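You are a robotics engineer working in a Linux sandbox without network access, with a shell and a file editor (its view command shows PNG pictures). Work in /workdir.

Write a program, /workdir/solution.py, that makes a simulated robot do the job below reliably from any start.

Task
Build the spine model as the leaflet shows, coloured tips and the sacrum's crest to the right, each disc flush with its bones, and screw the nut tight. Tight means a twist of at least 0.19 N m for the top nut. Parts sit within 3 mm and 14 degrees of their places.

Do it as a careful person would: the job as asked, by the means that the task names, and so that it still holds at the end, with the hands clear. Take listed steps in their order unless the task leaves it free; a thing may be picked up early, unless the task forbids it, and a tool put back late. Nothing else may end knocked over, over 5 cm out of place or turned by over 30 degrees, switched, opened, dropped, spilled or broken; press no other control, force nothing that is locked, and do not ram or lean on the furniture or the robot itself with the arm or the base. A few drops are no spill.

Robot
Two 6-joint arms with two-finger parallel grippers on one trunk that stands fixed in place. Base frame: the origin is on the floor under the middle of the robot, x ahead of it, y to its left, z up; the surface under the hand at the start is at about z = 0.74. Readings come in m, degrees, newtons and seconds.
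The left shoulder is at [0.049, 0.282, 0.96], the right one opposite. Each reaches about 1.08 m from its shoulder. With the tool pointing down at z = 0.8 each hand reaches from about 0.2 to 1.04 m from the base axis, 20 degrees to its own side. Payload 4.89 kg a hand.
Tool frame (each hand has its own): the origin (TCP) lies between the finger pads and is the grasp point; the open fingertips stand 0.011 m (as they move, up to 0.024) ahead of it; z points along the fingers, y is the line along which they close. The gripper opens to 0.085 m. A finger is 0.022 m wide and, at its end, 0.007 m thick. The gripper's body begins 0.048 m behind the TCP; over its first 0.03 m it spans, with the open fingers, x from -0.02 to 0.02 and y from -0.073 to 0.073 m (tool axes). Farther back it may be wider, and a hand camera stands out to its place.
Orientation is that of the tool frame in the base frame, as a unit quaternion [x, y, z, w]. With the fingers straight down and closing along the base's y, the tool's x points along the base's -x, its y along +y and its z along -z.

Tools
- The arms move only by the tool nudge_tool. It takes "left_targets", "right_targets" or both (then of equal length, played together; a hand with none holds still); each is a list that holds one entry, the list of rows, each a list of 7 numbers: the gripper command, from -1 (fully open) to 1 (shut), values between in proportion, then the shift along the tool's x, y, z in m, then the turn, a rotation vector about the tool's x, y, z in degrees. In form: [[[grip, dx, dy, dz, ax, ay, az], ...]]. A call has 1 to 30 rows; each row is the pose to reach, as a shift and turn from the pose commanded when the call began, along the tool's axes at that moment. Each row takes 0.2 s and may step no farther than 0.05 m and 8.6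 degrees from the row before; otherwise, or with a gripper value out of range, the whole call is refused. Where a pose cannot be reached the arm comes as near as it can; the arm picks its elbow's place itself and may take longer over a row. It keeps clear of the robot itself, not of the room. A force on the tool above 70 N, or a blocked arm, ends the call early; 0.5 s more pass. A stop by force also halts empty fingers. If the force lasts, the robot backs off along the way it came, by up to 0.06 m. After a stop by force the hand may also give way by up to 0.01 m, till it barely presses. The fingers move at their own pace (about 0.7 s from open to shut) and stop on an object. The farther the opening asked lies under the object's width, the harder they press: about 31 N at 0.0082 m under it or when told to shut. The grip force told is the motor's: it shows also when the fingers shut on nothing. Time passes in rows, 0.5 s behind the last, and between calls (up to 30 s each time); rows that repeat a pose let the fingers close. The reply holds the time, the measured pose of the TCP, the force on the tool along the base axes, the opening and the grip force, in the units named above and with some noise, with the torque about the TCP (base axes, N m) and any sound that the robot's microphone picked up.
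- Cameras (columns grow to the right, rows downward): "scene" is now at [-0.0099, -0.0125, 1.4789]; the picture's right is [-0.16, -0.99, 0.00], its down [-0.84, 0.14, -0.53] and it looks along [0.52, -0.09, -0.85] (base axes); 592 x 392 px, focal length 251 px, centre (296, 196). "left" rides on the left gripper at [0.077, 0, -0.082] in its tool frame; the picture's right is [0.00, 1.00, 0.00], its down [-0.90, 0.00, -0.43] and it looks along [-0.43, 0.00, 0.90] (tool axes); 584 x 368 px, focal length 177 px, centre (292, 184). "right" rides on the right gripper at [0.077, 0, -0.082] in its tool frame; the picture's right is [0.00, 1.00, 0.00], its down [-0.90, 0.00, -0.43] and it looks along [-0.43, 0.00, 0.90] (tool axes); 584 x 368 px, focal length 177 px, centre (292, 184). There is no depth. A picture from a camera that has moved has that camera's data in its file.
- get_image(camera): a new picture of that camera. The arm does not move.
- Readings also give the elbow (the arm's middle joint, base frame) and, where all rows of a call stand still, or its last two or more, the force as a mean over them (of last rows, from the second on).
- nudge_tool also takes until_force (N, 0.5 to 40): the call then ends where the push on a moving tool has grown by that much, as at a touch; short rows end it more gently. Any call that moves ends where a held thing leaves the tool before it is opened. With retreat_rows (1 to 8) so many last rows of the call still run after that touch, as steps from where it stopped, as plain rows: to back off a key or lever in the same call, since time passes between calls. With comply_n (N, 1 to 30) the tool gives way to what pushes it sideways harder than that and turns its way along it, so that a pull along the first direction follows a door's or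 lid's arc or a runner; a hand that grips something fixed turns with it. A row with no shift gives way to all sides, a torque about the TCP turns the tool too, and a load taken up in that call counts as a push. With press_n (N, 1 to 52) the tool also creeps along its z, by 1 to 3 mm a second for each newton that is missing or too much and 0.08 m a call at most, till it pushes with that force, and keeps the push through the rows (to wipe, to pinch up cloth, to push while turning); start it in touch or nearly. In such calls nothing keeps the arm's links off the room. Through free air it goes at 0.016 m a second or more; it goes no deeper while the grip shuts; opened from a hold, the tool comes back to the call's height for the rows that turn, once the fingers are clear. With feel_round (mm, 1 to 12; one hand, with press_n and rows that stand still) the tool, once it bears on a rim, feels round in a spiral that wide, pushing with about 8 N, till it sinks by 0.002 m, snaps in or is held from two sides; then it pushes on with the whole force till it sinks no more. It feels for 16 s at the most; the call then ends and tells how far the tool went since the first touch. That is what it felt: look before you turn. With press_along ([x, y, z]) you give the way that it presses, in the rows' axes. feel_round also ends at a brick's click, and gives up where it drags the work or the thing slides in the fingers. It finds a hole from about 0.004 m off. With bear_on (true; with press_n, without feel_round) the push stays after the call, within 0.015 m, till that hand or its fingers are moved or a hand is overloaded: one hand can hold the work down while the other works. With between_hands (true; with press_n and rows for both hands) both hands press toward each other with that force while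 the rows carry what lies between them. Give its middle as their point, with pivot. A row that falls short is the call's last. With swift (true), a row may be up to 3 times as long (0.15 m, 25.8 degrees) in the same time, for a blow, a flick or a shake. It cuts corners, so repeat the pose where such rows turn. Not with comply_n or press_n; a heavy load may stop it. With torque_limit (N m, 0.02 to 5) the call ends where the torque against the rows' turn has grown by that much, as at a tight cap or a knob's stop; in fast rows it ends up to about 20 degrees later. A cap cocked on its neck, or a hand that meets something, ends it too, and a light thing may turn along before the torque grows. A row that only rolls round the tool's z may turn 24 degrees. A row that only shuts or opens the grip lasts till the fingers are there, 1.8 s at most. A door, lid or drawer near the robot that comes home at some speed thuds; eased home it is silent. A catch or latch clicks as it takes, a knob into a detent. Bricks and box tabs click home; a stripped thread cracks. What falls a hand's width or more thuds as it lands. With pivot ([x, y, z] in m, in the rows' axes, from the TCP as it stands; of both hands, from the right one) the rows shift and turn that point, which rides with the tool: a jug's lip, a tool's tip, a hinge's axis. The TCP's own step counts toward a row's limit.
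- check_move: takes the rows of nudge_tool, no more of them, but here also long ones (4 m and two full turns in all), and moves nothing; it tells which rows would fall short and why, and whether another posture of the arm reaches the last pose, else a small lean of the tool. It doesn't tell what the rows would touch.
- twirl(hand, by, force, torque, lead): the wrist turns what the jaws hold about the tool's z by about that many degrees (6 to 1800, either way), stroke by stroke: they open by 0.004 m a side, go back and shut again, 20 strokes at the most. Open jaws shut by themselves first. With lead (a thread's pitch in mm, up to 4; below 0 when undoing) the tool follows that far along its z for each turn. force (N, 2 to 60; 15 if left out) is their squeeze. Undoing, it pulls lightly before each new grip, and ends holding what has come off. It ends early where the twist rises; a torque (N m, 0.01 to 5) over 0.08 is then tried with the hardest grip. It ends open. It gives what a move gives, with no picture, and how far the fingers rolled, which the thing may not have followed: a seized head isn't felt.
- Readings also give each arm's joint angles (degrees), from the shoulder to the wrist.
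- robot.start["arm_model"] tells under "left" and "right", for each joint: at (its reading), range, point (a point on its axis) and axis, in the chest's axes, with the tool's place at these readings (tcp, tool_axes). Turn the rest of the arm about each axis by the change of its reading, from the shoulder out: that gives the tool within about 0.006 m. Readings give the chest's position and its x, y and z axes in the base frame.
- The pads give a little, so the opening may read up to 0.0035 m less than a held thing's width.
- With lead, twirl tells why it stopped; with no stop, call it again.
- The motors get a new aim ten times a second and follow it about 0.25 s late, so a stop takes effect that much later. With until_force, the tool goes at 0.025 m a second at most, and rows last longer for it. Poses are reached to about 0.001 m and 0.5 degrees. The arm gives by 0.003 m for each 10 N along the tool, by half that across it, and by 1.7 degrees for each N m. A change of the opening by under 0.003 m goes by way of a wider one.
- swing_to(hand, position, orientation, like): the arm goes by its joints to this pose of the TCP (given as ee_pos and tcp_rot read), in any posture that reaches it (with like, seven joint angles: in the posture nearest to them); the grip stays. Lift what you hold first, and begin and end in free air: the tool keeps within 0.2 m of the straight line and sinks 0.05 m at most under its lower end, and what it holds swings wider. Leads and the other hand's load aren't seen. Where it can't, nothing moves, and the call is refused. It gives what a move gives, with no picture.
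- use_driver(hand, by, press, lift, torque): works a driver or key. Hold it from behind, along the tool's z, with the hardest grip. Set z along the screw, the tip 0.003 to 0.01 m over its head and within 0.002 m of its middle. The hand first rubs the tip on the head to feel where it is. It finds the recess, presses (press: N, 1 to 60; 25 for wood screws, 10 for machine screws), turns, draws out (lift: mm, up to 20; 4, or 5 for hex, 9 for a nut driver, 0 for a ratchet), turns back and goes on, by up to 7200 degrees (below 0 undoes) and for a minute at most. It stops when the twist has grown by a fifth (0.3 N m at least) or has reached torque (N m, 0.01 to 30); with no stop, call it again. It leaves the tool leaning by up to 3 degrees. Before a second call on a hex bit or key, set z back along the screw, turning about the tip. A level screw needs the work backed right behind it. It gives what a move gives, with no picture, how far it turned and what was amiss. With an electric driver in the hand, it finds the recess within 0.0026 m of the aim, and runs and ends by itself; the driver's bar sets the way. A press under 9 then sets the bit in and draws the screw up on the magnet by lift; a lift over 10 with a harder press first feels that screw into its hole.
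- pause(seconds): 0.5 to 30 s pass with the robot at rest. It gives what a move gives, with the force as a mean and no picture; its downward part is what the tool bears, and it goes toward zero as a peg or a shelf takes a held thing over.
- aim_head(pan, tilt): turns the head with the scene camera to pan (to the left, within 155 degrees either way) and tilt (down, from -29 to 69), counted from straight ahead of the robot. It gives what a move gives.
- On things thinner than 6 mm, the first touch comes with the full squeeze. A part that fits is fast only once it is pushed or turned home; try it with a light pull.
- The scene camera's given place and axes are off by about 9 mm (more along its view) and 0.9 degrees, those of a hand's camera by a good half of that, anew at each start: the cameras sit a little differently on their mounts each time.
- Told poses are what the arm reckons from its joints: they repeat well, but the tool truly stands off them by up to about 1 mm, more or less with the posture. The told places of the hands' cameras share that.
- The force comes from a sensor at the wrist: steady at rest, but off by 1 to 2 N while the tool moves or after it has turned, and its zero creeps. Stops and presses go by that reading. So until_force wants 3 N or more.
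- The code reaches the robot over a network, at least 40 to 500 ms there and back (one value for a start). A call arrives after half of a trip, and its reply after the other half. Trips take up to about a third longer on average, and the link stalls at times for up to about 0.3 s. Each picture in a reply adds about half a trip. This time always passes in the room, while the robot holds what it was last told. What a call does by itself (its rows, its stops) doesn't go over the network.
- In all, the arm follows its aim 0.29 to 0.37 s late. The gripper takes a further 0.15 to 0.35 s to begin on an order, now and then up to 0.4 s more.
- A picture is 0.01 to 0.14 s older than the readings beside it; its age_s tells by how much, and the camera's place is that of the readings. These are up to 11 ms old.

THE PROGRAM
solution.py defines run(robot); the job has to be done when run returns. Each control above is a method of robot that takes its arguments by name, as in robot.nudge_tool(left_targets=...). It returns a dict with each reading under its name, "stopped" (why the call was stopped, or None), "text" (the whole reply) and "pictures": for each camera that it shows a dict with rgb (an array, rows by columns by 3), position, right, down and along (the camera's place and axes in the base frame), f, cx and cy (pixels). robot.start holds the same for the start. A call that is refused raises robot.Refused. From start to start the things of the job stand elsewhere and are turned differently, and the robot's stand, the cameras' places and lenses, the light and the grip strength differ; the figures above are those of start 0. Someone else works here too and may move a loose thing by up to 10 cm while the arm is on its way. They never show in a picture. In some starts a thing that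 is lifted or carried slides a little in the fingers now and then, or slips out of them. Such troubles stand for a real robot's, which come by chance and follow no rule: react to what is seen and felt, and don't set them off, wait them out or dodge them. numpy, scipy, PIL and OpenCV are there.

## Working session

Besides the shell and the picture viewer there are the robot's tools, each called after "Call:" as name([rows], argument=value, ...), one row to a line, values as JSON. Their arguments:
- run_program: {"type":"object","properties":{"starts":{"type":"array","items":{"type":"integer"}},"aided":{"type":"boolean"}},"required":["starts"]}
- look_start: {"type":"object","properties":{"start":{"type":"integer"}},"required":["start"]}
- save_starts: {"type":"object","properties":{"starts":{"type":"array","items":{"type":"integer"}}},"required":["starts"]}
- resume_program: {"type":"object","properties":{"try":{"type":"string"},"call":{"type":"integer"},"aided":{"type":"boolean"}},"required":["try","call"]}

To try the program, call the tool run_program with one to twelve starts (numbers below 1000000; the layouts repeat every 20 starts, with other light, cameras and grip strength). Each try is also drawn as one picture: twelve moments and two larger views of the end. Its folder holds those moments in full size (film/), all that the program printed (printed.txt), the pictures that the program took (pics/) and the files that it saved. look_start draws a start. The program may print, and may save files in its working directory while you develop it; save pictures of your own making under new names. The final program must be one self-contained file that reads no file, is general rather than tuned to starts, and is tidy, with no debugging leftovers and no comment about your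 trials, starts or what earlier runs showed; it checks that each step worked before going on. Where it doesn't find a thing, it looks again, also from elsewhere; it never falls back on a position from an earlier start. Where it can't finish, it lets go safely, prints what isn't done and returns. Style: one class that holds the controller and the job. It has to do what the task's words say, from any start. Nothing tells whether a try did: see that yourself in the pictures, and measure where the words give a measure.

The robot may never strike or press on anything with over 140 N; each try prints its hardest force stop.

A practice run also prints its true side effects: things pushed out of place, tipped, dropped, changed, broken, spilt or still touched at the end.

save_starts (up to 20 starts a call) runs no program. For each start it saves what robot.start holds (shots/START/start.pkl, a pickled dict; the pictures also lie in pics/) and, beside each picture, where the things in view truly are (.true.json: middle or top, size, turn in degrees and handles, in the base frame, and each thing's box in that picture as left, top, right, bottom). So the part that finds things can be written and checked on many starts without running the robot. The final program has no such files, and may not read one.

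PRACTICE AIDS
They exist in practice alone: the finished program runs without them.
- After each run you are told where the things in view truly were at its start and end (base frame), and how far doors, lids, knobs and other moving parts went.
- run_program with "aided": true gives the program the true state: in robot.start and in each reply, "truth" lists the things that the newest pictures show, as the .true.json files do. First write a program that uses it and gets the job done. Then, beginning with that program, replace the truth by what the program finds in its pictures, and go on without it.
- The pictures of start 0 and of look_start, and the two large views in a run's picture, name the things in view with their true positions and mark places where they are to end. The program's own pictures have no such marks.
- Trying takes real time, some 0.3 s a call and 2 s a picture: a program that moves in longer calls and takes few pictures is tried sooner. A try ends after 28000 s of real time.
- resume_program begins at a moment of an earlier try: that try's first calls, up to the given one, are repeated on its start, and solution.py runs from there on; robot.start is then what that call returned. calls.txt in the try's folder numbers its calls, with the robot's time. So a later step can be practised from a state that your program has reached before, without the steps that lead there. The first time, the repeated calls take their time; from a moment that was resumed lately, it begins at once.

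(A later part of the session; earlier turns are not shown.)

Call:
run_program(starts=[13,100,101,102,103,104,105,106,107,108,109,112])

```text
start 13: the program ran to its end; ended at 275 s after 182 calls; force stops 0; side effects: none; picture: runs/020_start13/film.png
truly, at the start (base frame, m): model sacrum middle [0.588, 0.035, 0.779], turned 82.0 degrees; spinal disc middle [0.394, 0.047, 0.754], turned -66.0 degrees; red-tipped vertebra middle [0.379, -0.348, 0.764], turned -87.0 degrees; spinal disc middle [0.51, -0.252, 0.754], turned -124.0 degrees; orange-tipped vertebra middle [0.485, 0.161, 0.764], turned -90.0 degrees; spinal disc middle [0.418, -0.225, 0.754], turned -44.0 degrees; yellow-tipped vertebra middle [0.585, -0.355, 0.764], turned -87.0 degrees; spinal disc middle [0.484, 0.073, 0.754], turned -90.0 degrees; green-tipped vertebra middle [0.367, 0.207, 0.764], turned 147.0 degrees; spinal disc middle [0.583, 0.139, 0.754], turned -7.0 degrees; blue-tipped vertebra middle [0.327, -0.18, 0.764], turned -169.0 degrees; top nut middle [0.579, -0.109, 0.756], turned 3.0 degrees; idler gear middle [0.595, -0.46, 0.75], turned -90.0 degrees; drive gear middle [0.6, -0.55, 0.761], turned -90.0 degrees; kneading disc middle [0.488, -0.475, 0.751], turned -90.0 degrees; gear motor middle [0.59, -0.64, 0.76], turned -90.0 degrees
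truly, at the end (base frame, m): model sacrum middle [0.666, -0.024, 0.771], turned 175.0 degrees; spinal disc middle [0.394, 0.047, 0.754], turned -66.0 degrees; red-tipped vertebra middle [0.379, -0.348, 0.764], turned -87.0 degrees; spinal disc middle [0.51, -0.252, 0.754], turned -123.0 degrees; orange-tipped vertebra middle [0.485, 0.161, 0.764], turned -90.0 degrees; spinal disc middle [0.418, -0.225, 0.754], turned -44.0 degrees; yellow-tipped vertebra middle [0.585, -0.355, 0.764], turned -87.0 degrees; spinal disc middle [0.484, 0.073, 0.754], turned -90.0 degrees; green-tipped vertebra middle [0.367, 0.207, 0.764], turned 147.0 degrees; spinal disc middle [0.583, 0.139, 0.754], turned -7.0 degrees; blue-tipped vertebra middle [0.327, -0.18, 0.764], turned -169.0 degrees; top nut middle [0.579, -0.109, 0.756], turned 3.0 degrees; machine housing middle [0.461, -0.66, 0.765], turned -90.0 degrees; massage knob middle [0.341, -0.69, 0.753], turned 90.0 degrees; massage knob middle [0.341, -0.63, 0.753], turned 90.0 degrees; drive gear middle [0.6, -0.73, 0.761], turned -90.0 degrees
Trying again: the sacrum has left the fingers.
Not done, as no hand can get at the sacrum. Still to fit: sacrum, teal disc, red vertebra, red disc, orange vertebra, teal disc, yellow vertebra, teal disc, green vertebra, teal disc, blue vertebra, top nut.

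start 100: the program ran to its end; ended at 943 s after 545 calls; force stops 0; side effects: none; picture: runs/020_start100/film.png
truly, at the start (base frame, m): model sacrum middle [0.587, -0.004, 0.779], turned -90.0 degrees; spinal disc middle [0.371, -0.045, 0.754], turned -163.0 degrees; red-tipped vertebra middle [0.351, -0.328, 0.764], turned -170.0 degrees; spinal disc middle [0.558, -0.206, 0.754], turned -123.0 degrees; orange-tipped vertebra middle [0.491, 0.149, 0.764], turned 104.0 degrees; spinal disc middle [0.434, -0.197, 0.754], turned 50.0 degrees; yellow-tipped vertebra middle [0.6, -0.308, 0.764], turned -90.0 degrees; spinal disc middle [0.457, 0.058, 0.754], turned -94.0 degrees; green-tipped vertebra middle [0.339, 0.141, 0.764], turned 75.0 degrees; spinal disc middle [0.621, 0.216, 0.754], turned 139.0 degrees; blue-tipped vertebra middle [0.49, -0.314, 0.764], turned -90.0 degrees; top nut middle [0.583, -0.116, 0.756], turned -169.0 degrees; rod stand middle [0.465, -0.075, 0.884], turned -90.0 degrees; spine kit board middle [0.485, -0.075, 0.75], turned -90.0 degrees; spine leaflet middle [0.825, -0.009, 0.873], turned -91.0 degrees; kneading disc middle [0.488, -0.475, 0.751], turned -90.0 degrees
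truly, at the end (base frame, m): model sacrum middle [0.465, -0.072, 0.797], turned -90.0 degrees; spinal disc middle [0.465, -0.063, 0.975], turned 89.0 degrees; red-tipped vertebra middle [0.465, -0.085, 0.852], turned -90.0 degrees; orange-tipped vertebra middle [0.465, -0.082, 0.888], turned -90.0 degrees; spinal disc middle [0.465, -0.063, 0.904], turned 91.0 degrees; yellow-tipped vertebra middle [0.465, -0.081, 0.924], turned -90.0 degrees; spinal disc middle [0.465, -0.063, 0.832], turned 91.0 degrees; green-tipped vertebra middle [0.465, -0.083, 0.96], turned -91.0 degrees; spinal disc middle [0.465, -0.063, 0.94], turned 90.0 degrees; blue-tipped vertebra middle [0.465, -0.087, 0.996], turned -91.0 degrees; top nut middle [0.465, -0.063, 1.014], turned -108.0 degrees; machine housing middle [0.461, -0.66, 0.765], turned -90.0 degrees; massage knob middle [0.341, -0.69, 0.753], turned 90.0 degrees; massage knob middle [0.341, -0.63, 0.753], turned 90.0 degrees; drive gear middle [0.6, -0.73, 0.761], turned -90.0 degrees; gear motor middle [0.59, -0.64, 0.76], turned -90.0 degrees
The spine model is built and its nut is tight.

start 101: the program ran to its end; ended at 1384 s after 776 calls; force stops 0; side effects: none; picture: runs/020_start101/film.png
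truly, at the start (base frame, m): model sacrum middle [0.755, 0.11, 0.779], turned 135.0 degrees; spinal disc middle [0.495, 0.085, 0.754], turned 1.0 degrees; red-tipped vertebra middle [0.526, -0.351, 0.764], turned 1.0 degrees; spinal disc middle [0.665, -0.21, 0.754], turned -100.0 degrees; orange-tipped vertebra middle [0.764, -0.057, 0.764], turned 2.0 degrees; spinal disc middle [0.597, -0.214, 0.754], turned -179.0 degrees; yellow-tipped vertebra middle [0.75, -0.308, 0.764], turned -90.0 degrees; spinal disc middle [0.621, 0.062, 0.754], turned -74.0 degrees; green-tipped vertebra middle [0.633, 0.203, 0.764], turned 150.0 degrees; spinal disc middle [0.82, 0.218, 0.75], turned -142.0 degrees; blue-tipped vertebra middle [0.638, -0.363, 0.764], turned -167.0 degrees; top nut middle [0.743, -0.191, 0.756], turned -154.0 degrees; rod stand middle [0.615, -0.075, 0.884], turned -90.0 degrees; spine kit board middle [0.635, -0.075, 0.75], turned -90.0 degrees; kneading disc middle [0.52, -0.475, 0.751], turned -90.0 degrees; kneading disc middle [0.638, -0.475, 0.751], turned -90.0 degrees
truly, at the end (base frame, m): model sacrum middle [0.615, -0.072, 0.797], turned -90.0 degrees; spinal disc middle [0.615, -0.063, 0.904], turned 88.0 degrees; red-tipped vertebra middle [0.615, -0.085, 0.852], turned -90.0 degrees; spinal disc middle [0.615, -0.063, 0.868], turned -87.0 degrees; orange-tipped vertebra middle [0.615, -0.082, 0.888], turned -90.0 degrees; spinal disc middle [0.615, -0.063, 0.94], turned 88.0 degrees; yellow-tipped vertebra middle [0.615, -0.081, 0.924], turned -90.0 degrees; spinal disc middle [0.615, -0.063, 0.832], turned -91.0 degrees; green-tipped vertebra middle [0.615, -0.083, 0.96], turned -90.0 degrees; spinal disc middle [0.615, -0.063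, 0.975], turned 90.0 degrees; blue-tipped vertebra middle [0.615, -0.087, 0.996], turned -90.0 degrees; top nut middle [0.615, -0.063, 1.014], turned 175.0 degrees; massage knob middle [0.491, -0.69, 0.753], turned 90.0 degrees; massage knob middle [0.491, -0.63, 0.753], turned 90.0 degrees; massage knob middle [0.491, -0.57, 0.753], turned 90.0 degrees; machine housing middle [0.611, -0.66, 0.765], turned -90.0 degrees
Trying again: the teal disc has left the fingers.
Trying again: the teal disc has left the fingers.
The spine model is built and its nut is tight.

start 102: the program ran to its end; ended at 238 s after 153 calls; force stops 0; side effects: none; picture: runs/020_start102/film.png
truly, at the start (base frame, m): model sacrum middle [0.651, 0.06, 0.779], turned -44.0 degrees; spinal disc middle [0.395, 0.182, 0.754], turned -45.0 degrees; red-tipped vertebra middle [0.399, -0.245, 0.764], turned 7.0 degrees; spinal disc middle [0.565, -0.11, 0.754], turned -100.0 degrees; orange-tipped vertebra middle [0.589, 0.296, 0.764], turned 116.0 degrees; spinal disc middle [0.497, -0.11, 0.754], turned 140.0 degrees; yellow-tipped vertebra middle [0.661, -0.157, 0.764], turned 14.0 degrees; spinal disc middle [0.534, 0.153, 0.754], turned 12.0 degrees; green-tipped vertebra middle [0.39, 0.293, 0.764], turned -166.0 degrees; spinal disc middle [0.696, 0.242, 0.754], turned -44.0 degrees; blue-tipped vertebra middle [0.54, -0.214, 0.764], turned -90.0 degrees; top nut middle [0.648, -0.061, 0.756], turned -36.0 degrees; spine leaflet middle [0.87, 0.118, 0.873], turned -97.0 degrees; idler gear middle [0.645, -0.36, 0.75], turned -90.0 degrees; drive gear middle [0.65, -0.45, 0.761], turned -90.0 degrees; kneading disc middle [0.538, -0.375, 0.751], turned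 -90.0 degrees
truly, at the end (base frame, m): model sacrum middle [0.596, 0.056, 0.779], turned 1.0 degrees; spinal disc middle [0.395, 0.182, 0.754], turned -45.0 degrees; red-tipped vertebra middle [0.399, -0.245, 0.764], turned 7.0 degrees; spinal disc middle [0.565, -0.11, 0.754], turned -100.0 degrees; orange-tipped vertebra middle [0.589, 0.296, 0.764], turned 116.0 degrees; spinal disc middle [0.497, -0.11, 0.754], turned 140.0 degrees; yellow-tipped vertebra middle [0.661, -0.157, 0.764], turned 14.0 degrees; spinal disc middle [0.534, 0.153, 0.754], turned 12.0 degrees; green-tipped vertebra middle [0.39, 0.293, 0.764], turned -166.0 degrees; spinal disc middle [0.696, 0.242, 0.754], turned -44.0 degrees; blue-tipped vertebra middle [0.54, -0.214, 0.764], turned -90.0 degrees; top nut middle [0.648, -0.061, 0.756], turned -36.0 degrees; massage knob middle [0.391, -0.59, 0.753], turned 90.0 degrees; machine housing middle [0.511, -0.56, 0.765], turned -90.0 degrees; massage knob middle [0.391, -0.53, 0.753], turned 90.0 degrees
Trying again: the sacrum has left the fingers.
Not done, as no hand can get at the sacrum. Still to fit: sacrum, teal disc, red vertebra, red disc, orange vertebra, teal disc, yellow vertebra, teal disc, green vertebra, teal disc, blue vertebra, top nut.

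start 103: the program ran to its end; ended at 1534 s after 836 calls; force stops 0; side effects: none; picture: runs/020_start103/film.png
truly, at the start (base frame, m): model sacrum middle [0.604, 0.082, 0.779], turned -136.0 degrees; spinal disc middle [0.386, 0.125, 0.754], turned -107.0 degrees; red-tipped vertebra middle [0.342, -0.308, 0.764], turned 65.0 degrees; spinal disc middle [0.515, -0.16, 0.754], turned -100.0 degrees; orange-tipped vertebra middle [0.477, 0.251, 0.764], turned -85.0 degrees; spinal disc middle [0.412, -0.139, 0.754], turned 81.0 degrees; yellow-tipped vertebra middle [0.609, -0.266, 0.764], turned -24.0 degrees; spinal disc middle [0.465, 0.1, 0.754], turned -60.0 degrees; green-tipped vertebra middle [0.343, 0.245, 0.764], turned 25.0 degrees; spinal disc middle [0.663, 0.256, 0.751], turned -45.0 degrees; blue-tipped vertebra middle [0.49, -0.264, 0.764], turned -90.0 degrees; top nut middle [0.63, -0.106, 0.756], turned -163.0 degrees; idler gear middle [0.595, -0.41, 0.75], turned -90.0 degrees; kneading disc middle [0.488, -0.425, 0.751], turned -90.0 degrees; drive gear middle [0.6, -0.5, 0.761], turned -90.0 degrees; kneading disc middle [0.37, -0.425, 0.751], turned -90.0 degrees
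truly, at the end (base frame, m): model sacrum middle [0.466, -0.021, 0.797], turned -86.0 degrees; red-tipped vertebra middle [0.464, -0.035, 0.852], turned -92.0 degrees; orange-tipped vertebra middle [0.465, -0.032, 0.888], turned -90.0 degrees; spinal disc middle [0.465, -0.013, 0.975], turned -91.0 degrees; yellow-tipped vertebra middle [0.465, -0.031, 0.924], turned -92.0 degrees; green-tipped vertebra middle [0.465, -0.032, 0.96], turned -91.0 degrees; blue-tipped vertebra middle [0.465, -0.037, 0.996], turned -90.0 degrees; top nut middle [0.465, -0.013, 1.014], turned 75.0 degrees; machine housing middle [0.461, -0.61, 0.765], turned -90.0 degrees; massage knob middle [0.341, -0.64, 0.753], turned 90.0 degrees; drive gear middle [0.6, -0.68, 0.761], turned -90.0 degrees; massage knob middle [0.341, -0.58, 0.753], turned 90.0 degrees; gear motor middle [0.59, -0.59, 0.76], turned -90.0 degrees
Trying again: the sacrum has left the fingers.
Trying again: the sacrum has left the fingers.
Trying again: the sacrum is not seen where it was.
The spine model is built and its nut is tight.

start 104: the program ran to its end; ended at 1193 s after 552 calls; force stops 0; side effects: none; picture: runs/020_start104/film.png
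truly, at the start (base frame, m): model sacrum middle [0.685, 0.073, 0.779], turned -166.0 degrees; spinal disc middle [0.391, 0.133, 0.754], turned -151.0 degrees; red-tipped vertebra middle [0.399, -0.235, 0.764], turned -64.0 degrees; spinal disc middle [0.555, -0.194, 0.754], turned 128.0 degrees; orange-tipped vertebra middle [0.612, 0.288, 0.764], turned -10.0 degrees; spinal disc middle [0.465, -0.11, 0.754], turned -80.0 degrees; yellow-tipped vertebra middle [0.668, -0.26, 0.764], turned 154.0 degrees; spinal disc middle [0.533, 0.15, 0.754], turned -64.0 degrees; green-tipped vertebra middle [0.417, 0.281, 0.764], turned -176.0 degrees; spinal disc middle [0.709, 0.26, 0.752], turned 178.0 degrees; blue-tipped vertebra middle [0.383, -0.054, 0.764], turned -89.0 degrees; top nut middle [0.609, -0.02, 0.756], turned -133.0 degrees; kneading disc middle [0.538, -0.375, 0.751], turned -90.0 degrees; idler gear middle [0.645, -0.36, 0.75], turned -90.0 degrees; rod stand middle [0.515, 0.025, 0.884], turned -90.0 degrees; drive gear middle [0.65, -0.45, 0.761], turned -90.0 degrees
truly, at the end (base frame, m): model sacrum middle [0.515, 0.029, 0.797], turned -90.0 degrees; spinal disc middle [0.515, 0.037, 0.939], turned -89.0 degrees; red-tipped vertebra middle [0.515, 0.015, 0.852], turned -90.0 degrees; orange-tipped vertebra middle [0.515, 0.018, 0.888], turned -90.0 degrees; yellow-tipped vertebra middle [0.515, 0.019, 0.924], turned -89.0 degrees; green-tipped vertebra middle [0.515, 0.017, 0.96], turned -91.0 degrees; spinal disc middle [0.515, 0.037, 0.975], turned 89.0 degrees; blue-tipped vertebra middle [0.515, 0.013, 0.996], turned -91.0 degrees; top nut middle [0.515, 0.037, 1.014], turned -149.0 degrees; massage knob middle [0.391, -0.59, 0.753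], turned 90.0 degrees; machine housing middle [0.511, -0.56, 0.765], turned -90.0 degrees; massage knob middle [0.391, -0.53, 0.753], turned 90.0 degrees
The spine model is built and its nut is tight.

start 105: the program ran to its end; ended at 1196 s after 656 calls; force stops 0; side effects: none; picture: runs/020_start105/film.png
truly, at the start (base frame, m): model sacrum middle [0.612, 0.048, 0.779], turned -88.0 degrees; spinal disc middle [0.309, -0.031, 0.752], turned 56.0 degrees; red-tipped vertebra middle [0.33, -0.143, 0.764], turned -180.0 degrees; spinal disc middle [0.515, -0.21, 0.754], turned -100.0 degrees; orange-tipped vertebra middle [0.496, 0.162, 0.764], turned 174.0 degrees; spinal disc middle [0.438, -0.202, 0.754], turned 49.0 degrees; yellow-tipped vertebra middle [0.615, -0.204, 0.764], turned 100.0 degrees; spinal disc middle [0.465, 0.05, 0.754], turned -60.0 degrees; green-tipped vertebra middle [0.37, 0.16, 0.764], turned -90.0 degrees; spinal disc middle [0.632, 0.111, 0.754], turned 84.0 degrees; blue-tipped vertebra middle [0.573, -0.337, 0.764], turned 44.0 degrees; top nut middle [0.653, -0.119, 0.756], turned 145.0 degrees; idler gear middle [0.595, -0.46, 0.75], turned -90.0 degrees; kneading disc middle [0.488, -0.475, 0.751], turned -90.0 degrees; drive gear middle [0.6, -0.55, 0.761], turned -90.0 degrees; spine leaflet middle [0.823, -0.117, 0.873], turned -85.0 degrees
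truly, at the end (base frame, m): model sacrum middle [0.465, -0.071, 0.797], turned -90.0 degrees; red-tipped vertebra middle [0.465, -0.084, 0.852], turned -90.0 degrees; orange-tipped vertebra middle [0.465, -0.081, 0.888], turned -90.0 degrees; yellow-tipped vertebra middle [0.465, -0.081, 0.924], turned -90.0 degrees; spinal disc middle [0.465, -0.063, 0.939], turned -88.0 degrees; green-tipped vertebra middle [0.465, -0.082, 0.96], turned -90.0 degrees; spinal disc middle [0.465, -0.063, 0.975], turned -91.0 degrees; blue-tipped vertebra middle [0.465, -0.087, 0.996], turned -90.0 degrees; top nut middle [0.465, -0.063, 1.014], turned -146.0 degrees; machine housing middle [0.461, -0.66, 0.765], turned -90.0 degrees; massage knob middle [0.341, -0.69, 0.753], turned 90.0 degrees; massage knob middle [0.341, -0.63, 0.753], turned 90.0 degrees; drive gear middle [0.6, -0.73, 0.761], turned -90.0 degrees; gear motor middle [0.59, -0.64, 0.76], turned -90.0 degrees; massage knob middle [0.341, -0.57, 0.753], turned 90.0 degrees
Trying again: the sacrum has shifted in the fingers.
Trying again: the nut does not go on the thread.
The spine model is built and its nut is tight.

start 106: the program ran to its end; ended at 1057 s after 532 calls; force stops 0; side effects: none; picture: runs/020_start106/film.png
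truly, at the start (base frame, m): model sacrum middle [0.767, -0.003, 0.779], turned -122.0 degrees; spinal disc middle [0.517, 0.035, 0.754], turned 12.0 degrees; red-tipped vertebra middle [0.528, -0.299, 0.764], turned -90.0 degrees; spinal disc middle [0.675, -0.142, 0.754], turned 26.0 degrees; orange-tipped vertebra middle [0.616, 0.195, 0.764], turned -67.0 degrees; spinal disc middle [0.565, -0.16, 0.754], turned -80.0 degrees; yellow-tipped vertebra middle [0.75, -0.258, 0.764], turned -90.0 degrees; spinal disc middle [0.591, 0.089, 0.754], turned -9.0 degrees; green-tipped vertebra middle [0.48, 0.211, 0.764], turned 149.0 degrees; spinal disc middle [0.744, 0.194, 0.754], turned -89.0 degrees; blue-tipped vertebra middle [0.64, -0.264, 0.764], turned -90.0 degrees; top nut middle [0.732, -0.126, 0.756], turned 69.0 degrees; kneading disc middle [0.638, -0.425, 0.751], turned -90.0 degrees; idler gear middle [0.745, -0.41, 0.75], turned -90.0 degrees; drive gear middle [0.75, -0.5, 0.761], turned -90.0 degrees; kneading disc middle [0.52, -0.425, 0.751], turned -90.0 degrees
truly, at the end (base frame, m): model sacrum middle [0.615, -0.022, 0.797], turned -90.0 degrees; spinal disc middle [0.615, -0.013, 0.975], turned 90.0 degrees; red-tipped vertebra middle [0.615, -0.035, 0.852], turned -90.0 degrees; spinal disc middle [0.615, -0.013, 0.868], turned -91.0 degrees; orange-tipped vertebra middle [0.616, -0.032, 0.888], turned -90.0 degrees; spinal disc middle [0.615, -0.013, 0.832], turned 90.0 degrees; yellow-tipped vertebra middle [0.616, -0.031, 0.924], turned -90.0 degrees; spinal disc middle [0.615, -0.013, 0.904], turned 90.0 degrees; green-tipped vertebra middle [0.615, -0.033, 0.96], turned -90.0 degrees; spinal disc middle [0.615, -0.013, 0.939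], turned -90.0 degrees; blue-tipped vertebra middle [0.616, -0.037, 0.996], turned -90.0 degrees; top nut middle [0.615, -0.013, 1.014], turned 28.0 degrees; massage knob middle [0.491, -0.64, 0.753], turned 90.0 degrees; massage knob middle [0.491, -0.58, 0.753], turned 90.0 degrees; machine housing middle [0.611, -0.61, 0.765], turned -90.0 degrees; massage knob middle [0.491, -0.52, 0.753], turned 90.0 degrees
The spine model is built and its nut is tight.

start 107: the program ran to its end; ended at 977 s after 530 calls; force stops 0; side effects: none; picture: runs/020_start107/film.png
truly, at the start (base frame, m): model sacrum middle [0.635, 0.107, 0.779], turned -90.0 degrees; spinal disc middle [0.39, 0.114, 0.754], turned -78.0 degrees; red-tipped vertebra middle [0.415, -0.281, 0.764], turned 38.0 degrees; spinal disc middle [0.549, -0.145, 0.754], turned 178.0 degrees; orange-tipped vertebra middle [0.552, 0.19, 0.764], turned 86.0 degrees; spinal disc middle [0.465, -0.16, 0.754], turned -80.0 degrees; yellow-tipped vertebra middle [0.671, -0.301, 0.764], turned -79.0 degrees; spinal disc middle [0.5, 0.098, 0.754], turned 123.0 degrees; green-tipped vertebra middle [0.406, 0.229, 0.764], turned 87.0 degrees; spinal disc middle [0.635, 0.292, 0.75], turned -71.0 degrees; blue-tipped vertebra middle [0.54, -0.264, 0.764], turned -90.0 degrees; top nut middle [0.623, -0.098, 0.756], turned 112.0 degrees; idler gear middle [0.645, -0.41, 0.75], turned -90.0 degrees; kneading disc middle [0.538, -0.425, 0.751], turned -90.0 degrees; drive gear middle [0.65, -0.5, 0.761], turned -90.0 degrees; rod stand middle [0.515, -0.025, 0.884], turned -90.0 degrees
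truly, at the end (base frame, m): model sacrum middle [0.515, -0.021, 0.797], turned -90.0 degrees; red-tipped vertebra middle [0.515, -0.035, 0.852], turned -90.0 degrees; orange-tipped vertebra middle [0.515, -0.032, 0.888], turned -90.0 degrees; spinal disc middle [0.515, -0.013, 0.939], turned -91.0 degrees; yellow-tipped vertebra middle [0.515, -0.03, 0.924], turned -90.0 degrees; spinal disc middle [0.515, -0.013, 0.904], turned -91.0 degrees; green-tipped vertebra middle [0.515, -0.033, 0.96], turned -91.0 degrees; spinal disc middle [0.515, -0.012, 0.975], turned -91.0 degrees; blue-tipped vertebra middle [0.515, -0.036, 0.996], turned -91.0 degrees; top nut middle [0.515, -0.013, 1.014], turned -27.0 degrees; massage knob middle [0.391, -0.64, 0.753], turned 90.0 degrees; machine housing middle [0.511, -0.61, 0.765], turned -90.0 degrees; massage knob middle [0.391, -0.58, 0.753], turned 90.0 degrees; drive gear middle [0.65, -0.68, 0.761], turned -90.0 degrees
The spine model is built and its nut is tight.

start 108: the program ran to its end; ended at 1057 s after 557 calls; force stops 0; side effects: none; picture: runs/020_start108/film.png
truly, at the start (base frame, m): model sacrum middle [0.585, 0.157, 0.779], turned -90.0 degrees; spinal disc middle [0.338, 0.125, 0.754], turned -76.0 degrees; red-tipped vertebra middle [0.358, -0.219, 0.764], turned -143.0 degrees; spinal disc middle [0.49, -0.109, 0.754], turned 129.0 degrees; orange-tipped vertebra middle [0.517, 0.327, 0.762], turned -87.0 degrees; spinal disc middle [0.415, -0.11, 0.754], turned -80.0 degrees; yellow-tipped vertebra middle [0.632, -0.238, 0.764], turned 179.0 degrees; spinal disc middle [0.446, 0.173, 0.754], turned 59.0 degrees; green-tipped vertebra middle [0.353, 0.242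, 0.764], turned 78.0 degrees; spinal disc middle [0.625, 0.307, 0.754], turned 70.0 degrees; blue-tipped vertebra middle [0.517, -0.195, 0.764], turned 169.0 degrees; top nut middle [0.647, -0.086, 0.756], turned 109.0 degrees; idler gear middle [0.595, -0.36, 0.75], turned -90.0 degrees; rod stand middle [0.465, 0.025, 0.884], turned -90.0 degrees; spine leaflet middle [0.789, 0.05, 0.873], turned -93.0 degrees; kneading disc middle [0.488, -0.375, 0.751], turned -90.0 degrees
truly, at the end (base frame, m): model sacrum middle [0.465, 0.029, 0.797], turned -90.0 degrees; spinal disc middle [0.465, 0.037, 0.904], turned 89.0 degrees; red-tipped vertebra middle [0.465, 0.015, 0.852], turned -90.0 degrees; orange-tipped vertebra middle [0.465, 0.018, 0.888], turned -90.0 degrees; spinal disc middle [0.465, 0.037, 0.939], turned -90.0 degrees; yellow-tipped vertebra middle [0.465, 0.02, 0.924], turned -90.0 degrees; green-tipped vertebra middle [0.465, 0.017, 0.96], turned -90.0 degrees; spinal disc middle [0.465, 0.037, 0.975], turned -90.0 degrees; blue-tipped vertebra middle [0.465, 0.014, 0.996], turned -91.0 degrees; top nut middle [0.465, 0.037, 1.014], turned -55.0 degrees; machine housing middle [0.461, -0.56, 0.765], turned -90.0 degrees; massage knob middle [0.341, -0.59, 0.753], turned 90.0 degrees; drive gear middle [0.6, -0.63, 0.761], turned -90.0 degrees
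The spine model is built and its nut is tight.

start 109: the program ran to its end; ended at 1462 s after 655 calls; force stops 0; side effects: none; picture: runs/020_start109/film.png
truly, at the start (base frame, m): model sacrum middle [0.612, 0.013, 0.779], turned 100.0 degrees; spinal disc middle [0.349, -0.048, 0.754], turned 48.0 degrees; red-tipped vertebra middle [0.362, -0.38, 0.764], turned 102.0 degrees; spinal disc middle [0.484, -0.265, 0.754], turned 151.0 degrees; orange-tipped vertebra middle [0.497, 0.177, 0.764], turned 25.0 degrees; spinal disc middle [0.415, -0.26, 0.754], turned -80.0 degrees; yellow-tipped vertebra middle [0.6, -0.358, 0.764], turned -90.0 degrees; spinal disc middle [0.465, 0.0, 0.754], turned -60.0 degrees; green-tipped vertebra middle [0.345, 0.17, 0.767], turned -117.0 degrees; spinal disc middle [0.597, 0.19, 0.75], turned -73.0 degrees; blue-tipped vertebra middle [0.49, -0.364, 0.764], turned -90.0 degrees; top nut middle [0.584, -0.211, 0.756], turned 46.0 degrees; idler gear middle [0.595, -0.51, 0.75], turned -90.0 degrees; drive gear middle [0.6, -0.6, 0.761], turned -90.0 degrees; kneading disc middle [0.488, -0.525, 0.751], turned -90.0 degrees; rod stand middle [0.465, -0.125, 0.884], turned -90.0 degrees
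truly, at the end (base frame, m): model sacrum middle [0.465, -0.121, 0.797], turned -90.0 degrees; spinal disc middle [0.465, -0.113, 0.832], turned -90.0 degrees; red-tipped vertebra middle [0.464, -0.135, 0.852], turned -90.0 degrees; spinal disc middle [0.465, -0.113, 0.867], turned -90.0 degrees; orange-tipped vertebra middle [0.465, -0.132, 0.888], turned -90.0 degrees; spinal disc middle [0.465, -0.112, 0.939], turned -90.0 degrees; yellow-tipped vertebra middle [0.465, -0.13, 0.924], turned -90.0 degrees; green-tipped vertebra middle [0.465, -0.132, 0.96], turned -90.0 degrees; spinal disc middle [0.465, -0.113, 0.975], turned 89.0 degrees; blue-tipped vertebra middle [0.465, -0.137, 0.996], turned -91.0 degrees; top nut middle [0.465, -0.113, 1.014], turned -40.0 degrees; machine housing middle [0.461, -0.71, 0.765], turned -90.0 degrees; massage knob middle [0.341, -0.74, 0.753], turned 90.0 degrees; massage knob middle [0.341, -0.68, 0.753], turned 90.0 degrees; gear motor middle [0.59, -0.69, 0.76], turned -90.0 degrees; massage knob middle [0.341, -0.62, 0.753], turned 90.0 degrees
Trying again: the fingers have not shut to the sacrum's width.
Trying again: the sacrum has shifted in the fingers.
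The spine model is built and its nut is tight.

start 112: the program ran to its end; ended at 1158 s after 554 calls; force stops 0; side effects: none; picture: runs/020_start112/film.png
truly, at the start (base frame, m): model sacrum middle [0.662, -0.012, 0.779], turned -146.0 degrees; spinal disc middle [0.414, -0.058, 0.754], turned -143.0 degrees; red-tipped vertebra middle [0.381, -0.394, 0.764], turned -63.0 degrees; spinal disc middle [0.583, -0.249, 0.754], turned 87.0 degrees; orange-tipped vertebra middle [0.541, 0.172, 0.762], turned -98.0 degrees; spinal disc middle [0.481, -0.255, 0.754], turned -84.0 degrees; yellow-tipped vertebra middle [0.664, -0.352, 0.764], turned 56.0 degrees; spinal disc middle [0.542, 0.029, 0.754], turned -83.0 degrees; green-tipped vertebra middle [0.405, 0.153, 0.764], turned -72.0 degrees; spinal disc middle [0.686, 0.17, 0.754], turned 93.0 degrees; blue-tipped vertebra middle [0.529, -0.373, 0.764], turned -43.0 degrees; top nut middle [0.641, -0.151, 0.756], turned -103.0 degrees; rod stand middle [0.515, -0.125, 0.884], turned -90.0 degrees; spine kit board middle [0.535, -0.125, 0.75], turned -90.0 degrees; kneading disc middle [0.538, -0.525, 0.751], turned -90.0 degrees; idler gear middle [0.645, -0.51, 0.75], turned -90.0 degrees
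truly, at the end (base frame, m): model sacrum middle [0.514, -0.122, 0.797], turned -90.0 degrees; spinal disc middle [0.515, -0.113, 0.903], turned -92.0 degrees; red-tipped vertebra middle [0.514, -0.135, 0.852], turned -91.0 degrees; spinal disc middle [0.514, -0.113, 0.867], turned -89.0 degrees; orange-tipped vertebra middle [0.515, -0.132, 0.888], turned -90.0 degrees; spinal disc middle [0.515, -0.113, 0.939], turned -91.0 degrees; yellow-tipped vertebra middle [0.514, -0.131, 0.924], turned -90.0 degrees; spinal disc middle [0.514, -0.113, 0.832], turned 90.0 degrees; green-tipped vertebra middle [0.514, -0.133, 0.96], turned -91.0 degrees; spinal disc middle [0.515, -0.113, 0.975], turned 89.0 degrees; blue-tipped vertebra middle [0.514, -0.137, 0.996], turned -91.0 degrees; top nut middle [0.515, -0.113, 1.014], turned 20.0 degrees; machine housing middle [0.511, -0.71, 0.765], turned -90.0 degrees; massage knob middle [0.391, -0.74, 0.753], turned 90.0 degrees; massage knob middle [0.391, -0.68, 0.753], turned 90.0 degrees; massage knob middle [0.391, -0.62, 0.753], turned 90.0 degrees
The spine model is built and its nut is tight.
```

```bash
cd /workdir/dev && cat replay.py mkviews.py summ.py; export OMP_NUM_THREADS=1; for s in 13 102 103 105 109; do echo == $s; python replay.py 020_start$s | grep -v "twist at\|fingers slip" | cut -c1-220 | head -14; done
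```

```text
"replay.py RUN [-v]: runs the run's own program on its recorded replies, and logs"
from h import *
import types,traceback
def records(run):
    R=[]
    with open(f'/workdir/runs/{run}/rec.pkl','rb') as f:
        while 1:
            try: R.append(pickle.load(f))
            except Exception: return R
def decode(out): return {**out,'pictures':{c:{**p,'rgb':cv2.imdecode(p['rgb'],1)} for c,p in out.get('pictures',{}).items()}}
def calls(run,a=0,b=None,only=False):
    for i,(n,kw,o,who) in list(enumerate(records(run)))[a:b]:
        h=kw.get('hand') or kw.get('camera') or next((k.split('_')[0] for k in kw if 'targets' in k),None) or locals().get('h') or 'left'
        if only and not(o.get('stopped') or o.get('heard') or 'refused' in o or 'fall short' in o.get('text','')): continue
        w='>'.join(x for x in who if x not in('run','build','call','put','follow','advance','__init__'))
        if 't' in o and h!='scene': print(i,o['t'],h[0],w,np.round(np.array(o[h+'_ee_pos'])*1000,1),'F',o[h+'_ft_force'],'w',o[h+'_grip_width'],(o['stopped'] or '')[:110],o.get('heard') or '',o.get('fingers rolled',''))
        else: print(i,n,w,o.get('refused') or (o['text'][:150] if 'fall' in o['text'] else ''))
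if __name__=='__main__':
    calls(sys.argv[1],*map(int,sys.argv[2:4]),only=len(sys.argv)==2)
class End(BaseException): pass
class Player:
    class Refused(Exception): pass
    def __init__(s,run,stop=None): s.R=records(run); s.i=0; s.start=decode(s.R[0][2]); s.stop=stop or len(s.R); s.truth=[]
    def __getattr__(s,name):
        def call(**kw):
            s.i+=1
            if s.i>=s.stop: raise End
            n,k,o,_=s.R[s.i]
            if n!=name: print('DIVERGED',s.i,n,name); raise End
            if 'refused' in o: raise s.Refused(o['refused'])
            if n=='get_image': s.truth=o.get('truth',[])
            return decode(o)
        return call
def replay(run,stop=None,own=True,hook=None):
    "returns the builder and {call: snapshot at each picture}"
    m=types.ModuleType('m'); m.__file__='m'
    if own: exec(open(f'/workdir/runs/{run}/solution.py').read(),m.__dict__)
    else: m=sp
    p=Player(run,stop); b=getattr(m,'X',m.SpineBuilder)(p); m.print=lambda *a,**k:0; shots={}; vo=b.view_of
    def view_of(c,pic):
        v=vo(c,pic); v.call=p.i; v.truth=p.truth; v.hand=c; v.who=[x for x in p.R[p.i][3] if x not in('run','build','call','put','advance','look')]
        cp=lambda t:t and Record(**{k:x for k,x in vars(t).items()})
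        v.load=cp(b.load); v.stand=cp(b.stand); v.stack=[cp(t) for t in b.stack]; v.loose=[cp(t) for t in b.loose]; shots[p.i]=v; return v
    b.view_of=view_of
    if hook: hook(m,b,p)
    try: b.run()
    except End: pass
    return m,b,shots
def where(v,name,near=None):
    T=[t for t in v.truth if name in t['name']]
    if near is not None: T=sorted(T,key=lambda t:length(t['centre']-near))[:1]
    return [(t['centre'],t['yaw'],t['tilt']) for t in T]
import sys; sys.path.insert(0,'/workdir/dev')
from replay import *
r=sys.argv[1]
def hook(m,b,p):
    pu=b.pick_up
    def pick_up(pk): pu(pk); b.load.prior=b.load.in_hand; b.load.lean=pk.grasp.lean; b.load.nominal=inverse(pk.grasp.tool); b.load.at=p.i
    b.pick_up=pick_up
m,b,S=replay(r,hook=hook); R=records(r)
def st(t): return t and Record(**{k:(x.name if k=='shape' else x) for k,x in vars(t).items() if k not in("views","origin")})
for v in S.values():
    v.load=st(v.load); v.stand=st(v.stand); v.stack=list(map(st,v.stack)); v.loose=list(map(st,v.loose)); v.screens=[(a and a.name,T,B) for a,T,B in v.screens]; v.maps={}; v.rgb=None; v.raw=cv2.imencode('.png',v.raw)[1]; v.sight=cv2.imencode('.png',np.uint8(v.sight*255))[1]
    v.w=R[v.call-1][2].get(v.hand+'_grip_width')
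pickle.dump((S,b.board.pose),open(f'/workdir/runs/{r}/views.pkl','wb'))
"summ.py RUN..: per part pokes, scores"
from replay import *
import re
def summ(r):
    out=[]
    def hook(m,b,p):
        def wrap(name,after):
            f=getattr(b,name)
            def g(*a,**k):
                i=p.i; pre=b.load and b.load.in_hand
                try: res=f(*a,**k)
                except RuntimeError as e: out.append('!%s@%d'%(name,p.i)); raise
                after(i,res,pre,*a); return res
            setattr(b,name,g)
        last=[0]; su=m.support
        def support(*a): last[0]=su(*a); return last[0]
        m.support=support
        wrap('pick_up',lambda i,res,pre,pk:out.append('\n%d %s %s%d'%(i,pk.part.shape.name[:6],pk.hand[0],pk.grasp.lean)))
        def cl(i,res,pre,V):
            d=inverse(pre)@b.load.in_hand; out.append('L%.0f'%(100*su([V],m.thing_at(b.load.shape,V.tool@b.load.in_hand))[0])+('(%.0f,%.0fmm y%.0f t%.0f)'%(length(d[:2,3])*1000,d[2,3]*1000,yaw_of(d),tilt_of(d)) if length(d[:2,3])>.002 or abs(d[2,3])>.004 or length(turn_of(d))>3 else ''))
        wrap('check_load',cl)
        wrap('feel_past',lambda i,res,pre,*a:p.i-i>1 and out.append('%s%d%s'%('tq'[a[0]<.26],p.i-i,'' if res else 'X')))
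        wrap('put_down',lambda i,res,pre,*a:out.append('put'))
        wrap('check_seat',lambda i,res,pre,*a:out.append('S%.0f%s/%d'%(100*last[0][0],'',sum(x[0]=='get_image' for x in p.R[i:p.i+1]))))
        def th(i,res,pre,*a):
            n=sum(bool(x[2].get('stopped')) and x[3][-5:-3]==['thread','glide'] for x in p.R[i:p.i]); 
            if n: out.append('jam%d'%n)
        wrap('thread',th)
    m,b,S=replay(r,hook=hook); R=records(r)
    print(r,' '.join(out).replace(' \n',' | '),[(i,x[2]['heard']) for i,x in enumerate(R) if x[2].get('heard')])
    return m,b,S
if __name__=='__main__':
    for r in sys.argv[1:]: summ(r)
== 13
76 117.4 l put_down>glide [603.4 -25.2 838.9] F [-0.6, -0.5, -0.1] w 0.0 stopped in row 12 (left hand): the held thing left the tool; the commanded pose is now the measured one  
== 102
97 154.2 l pick_up>glide [682.5  65.4 862.2] F [-0.3, -0.6, -0.4] w 0.0 stopped in row 3 (left hand): the held thing left the tool; the commanded pose is now the measured one  
== 103
71 107.5 l pick_up>glide [604.1  94.1 862.3] F [-0.1, 0.0, -0.8] w 0.0 stopped in row 3 (left hand): the held thing left the tool; the commanded pose is now the measured one  
140 228.0 l pick_up>glide [605.6  94.6 862.8] F [0.6, 0.1, -0.4] w 0.0 stopped in row 3 (left hand): the held thing left the tool; the commanded pose is now the measured one  
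333 523.4 r thread>feel_past>dip [ 465.   -62.9 1062.6] F [0.5, 0.0, 0.8] w 0.0067 stopped in row 9 (right hand): the force on the tool changed by as much as was asked; the commanded pose now l  
334 525.8 r thread>feel_past>dip [ 464.3  -63.6 1062.8] F [-0.2, 0.1, 0.1] w 0.0067 stopped in row 9 (right hand): the force on the tool changed by as much as was asked; the commanded pose now l  
335 528.2 r thread>feel_past>dip [ 467.2  -62.4 1062.9] F [0.2, -0.1, 1.3] w 0.0067 stopped in row 9 (right hand): the force on the tool changed by as much as was asked; the commanded pose now l  
336 530.7 r thread>feel_past>dip [ 463.3  -61.  1062.8] F [0.1, 0.1, 0.7] w 0.0067 stopped in row 9 (right hand): the force on the tool changed by as much as was asked; the commanded pose now l  
337 533.2 r thread>feel_past>dip [ 465.7  -65.2 1062.6] F [-0.3, 0.3, 0.8] w 0.0067 stopped in row 9 (right hand): the force on the tool changed by as much as was asked; the commanded pose now l  
338 535.7 r thread>feel_past>dip [ 466.9  -60.1 1063. ] F [-0.4, -0.2, 0.5] w 0.0067 stopped in row 9 (right hand): the force on the tool changed by as much as was asked; the commanded pose now l  
339 538.2 r thread>feel_past>dip [ 461.7  -63.3 1062.8] F [0.8, 0.1, 0.9] w 0.0067 stopped in row 9 (right hand): the force on the tool changed by as much as was asked; the commanded pose now l  
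340 540.8 r thread>feel_past>dip [ 468.7  -64.  1062.8] F [0.2, -0.4, 0.9] w 0.0067 stopped in row 9 (right hand): the force on the tool changed by as much as was asked; the commanded pose now l  
341 543.1 r thread>feel_past>dip [ 463.5  -59.1 1063.4] F [-0.3, 0.1, 0.8] w 0.0067 stopped in row 8 (right hand): the force on the tool changed by as much as was asked; the commanded pose now l  
342 546.0 r thread>feel_past>dip [ 463.9  -67.  1060.3] F [0.6, -2.7, -2.9] w 0.0067 stopped in row 11 (right hand): the force on the tool changed by as much as was asked; the commanded pose now   
343 548.7 r thread>feel_past>dip [ 468.6  -59.4 1062.9] F [0.2, 0.6, 0.8] w 0.0067 stopped in row 9 (right hand): the force on the tool changed by as much as was asked; the commanded pose now l  
344 551.3 r thread>feel_past>dip [ 461.   -61.3 1063.2] F [0.0, -0.2, 0.9] w 0.0067 stopped in row 9 (right hand): the force on the tool changed by as much as was asked; the commanded pose now l  
== 105
127 192.4 r thread>feel_past>dip [ 457.2  -72.1 1043.8] F [-1.2, 0.0, -1.3] w 0.0481 stopped in row 9 (right hand): the force on the tool changed by as much as was asked; the commanded pose now l  
166 255.6 r thread>feel_past>dip [ 476.7  -62.5 1026.3] F [-0.1, 0.2, -0.6] w 0.0328 stopped in row 11 (right hand): the force on the tool changed by as much as was asked; the commanded pose now   
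167 258.1 r thread>feel_past>dip [ 477.   -61.5 1026.7] F [-0.2, -2.6, 1.6] w 0.0328 stopped in row 10 (right hand): the force on the tool changed by as much as was asked; the commanded pose now   
168 260.9 r thread>feel_past>dip [ 475.9  -62.4 1025.9] F [0.6, -0.3, -0.4] w 0.0328 stopped in row 11 (right hand): the force on the tool changed by as much as was asked; the commanded pose now   
169 263.6 r thread>feel_past>dip [ 476.4  -62.5 1025.8] F [-0.6, -0.5, -0.2] w 0.0328 stopped in row 10 (right hand): the force on the tool changed by as much as was asked; the commanded pose now   
170 266.2 r thread>feel_past>dip [ 477.   -62.8 1026.3] F [-0.4, 0.3, 0.5] w 0.0328 stopped in row 10 (right hand): the force on the tool changed by as much as was asked; the commanded pose now   
285 437.4 r thread>feel_past>dip [ 465.   -48.2 1026.6] F [-0.4, -0.8, -0.8] w 0.0488 stopped in row 8 (right hand): the force on the tool changed by as much as was asked; the commanded pose now l  
396 595.7 r thread>feel_past>dip [ 475.8  -62.1 1025.4] F [-0.1, -0.6, -0.3] w 0.0328 stopped in row 10 (right hand): the force on the tool changed by as much as was asked; the commanded pose now   
470 698.9 r thread>feel_past>dip [ 463.7  -63.4 1026.2] F [0.0, 0.9, 0.9] w 0.0328 stopped in row 11 (right hand): the force on the tool changed by as much as was asked; the commanded pose now   
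471 701.4 r thread>feel_past>dip [ 462.8  -62.4 1027.5] F [1.4, -0.3, 0.6] w 0.0328 stopped in row 10 (right hand): the force on the tool changed by as much as was asked; the commanded pose now   
472 703.9 r thread>feel_past>dip [ 463.2  -62.4 1027. ] F [0.9, 0.4, -0.2] w 0.0328 stopped in row 10 (right hand): the force on the tool changed by as much as was asked; the commanded pose now   
473 706.4 r thread>feel_past>dip [ 463.6  -63.4 1026.8] F [0.1, 0.1, 1.3] w 0.0328 stopped in row 10 (right hand): the force on the tool changed by as much as was asked; the commanded pose now   
474 709.1 r thread>feel_past>dip [ 463.2  -62.1 1026.6] F [0.6, -0.6, 0.1] w 0.0328 stopped in row 10 (right hand): the force on the tool changed by as much as was asked; the commanded pose now   
475 712.0 r thread>feel_past>dip [ 464.   -63.3 1026.3] F [0.8, 0.2, -0.1] w 0.0328 stopped in row 11 (right hand): the force on the tool changed by as much as was asked; the commanded pose now   
== 109
253 499.3 r thread>feel_past>dip [ 476.2 -112.4 1026.3] F [-0.5, -0.6, -0.7] w 0.0328 stopped in row 10 (right hand): the force on the tool changed by as much as was asked; the commanded pose now   
410 800.5 r thread>feel_past>dip [ 474.9 -112.4 1026.1] F [-0.5, -0.3, -0.6] w 0.0328 stopped in row 11 (right hand): the force on the tool changed by as much as was asked; the commanded pose now   
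411 803.5 r thread>feel_past>dip [ 475.3 -112.7 1026.5] F [-0.9, 0.7, 0.7] w 0.0328 stopped in row 10 (right hand): the force on the tool changed by as much as was asked; the commanded pose now   
412 806.7 r thread>feel_past>dip [ 475.2 -112.7 1026.4] F [-1.1, -0.3, 0.3] w 0.0328 stopped in row 11 (right hand): the force on the tool changed by as much as was asked; the commanded pose now   
413 809.8 r thread>feel_past>dip [ 475.  -111.9 1026.9] F [-0.3, -0.1, 0.1] w 0.0328 stopped in row 10 (right hand): the force on the tool changed by as much as was asked; the commanded pose now   
450 879.1 r thread>feel_past>dip [ 465.3 -101.  1028.1] F [-0.1, 0.5, -0.4] w 0.0465 stopped in row 9 (right hand): the force on the tool changed by as much as was asked; the commanded pose now l  
637 1225.8 r screw_on>dip [ 462.  -108.1 1049.5] F [0.0, 0.8, 0.7] w 0.026 stopped in row 11 (right hand): the force on the tool changed by as much as was asked; the commanded pose now   
638 1229.7 r screw_on>feel_past>dip [ 463.  -112.9 1043.1] F [3.1, -0.6, 0.5] w 0.026 stopped in row 13 (right hand): the force on the tool changed by as much as was asked; the commanded pose now   
```

```bash
cd /workdir/dev && export OMP_NUM_THREADS=1; (for s in 13 103 109; do python mkviews.py 020_start$s; done) > /tmp/a.txt 2>&1 & (for s in 102 105 101; do python mkviews.py 020_start$s; done) > /tmp/b.txt 2>&1; wait; cut -c1-150 /tmp/a.txt /tmp/b.txt
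```

```text
(no output)
```

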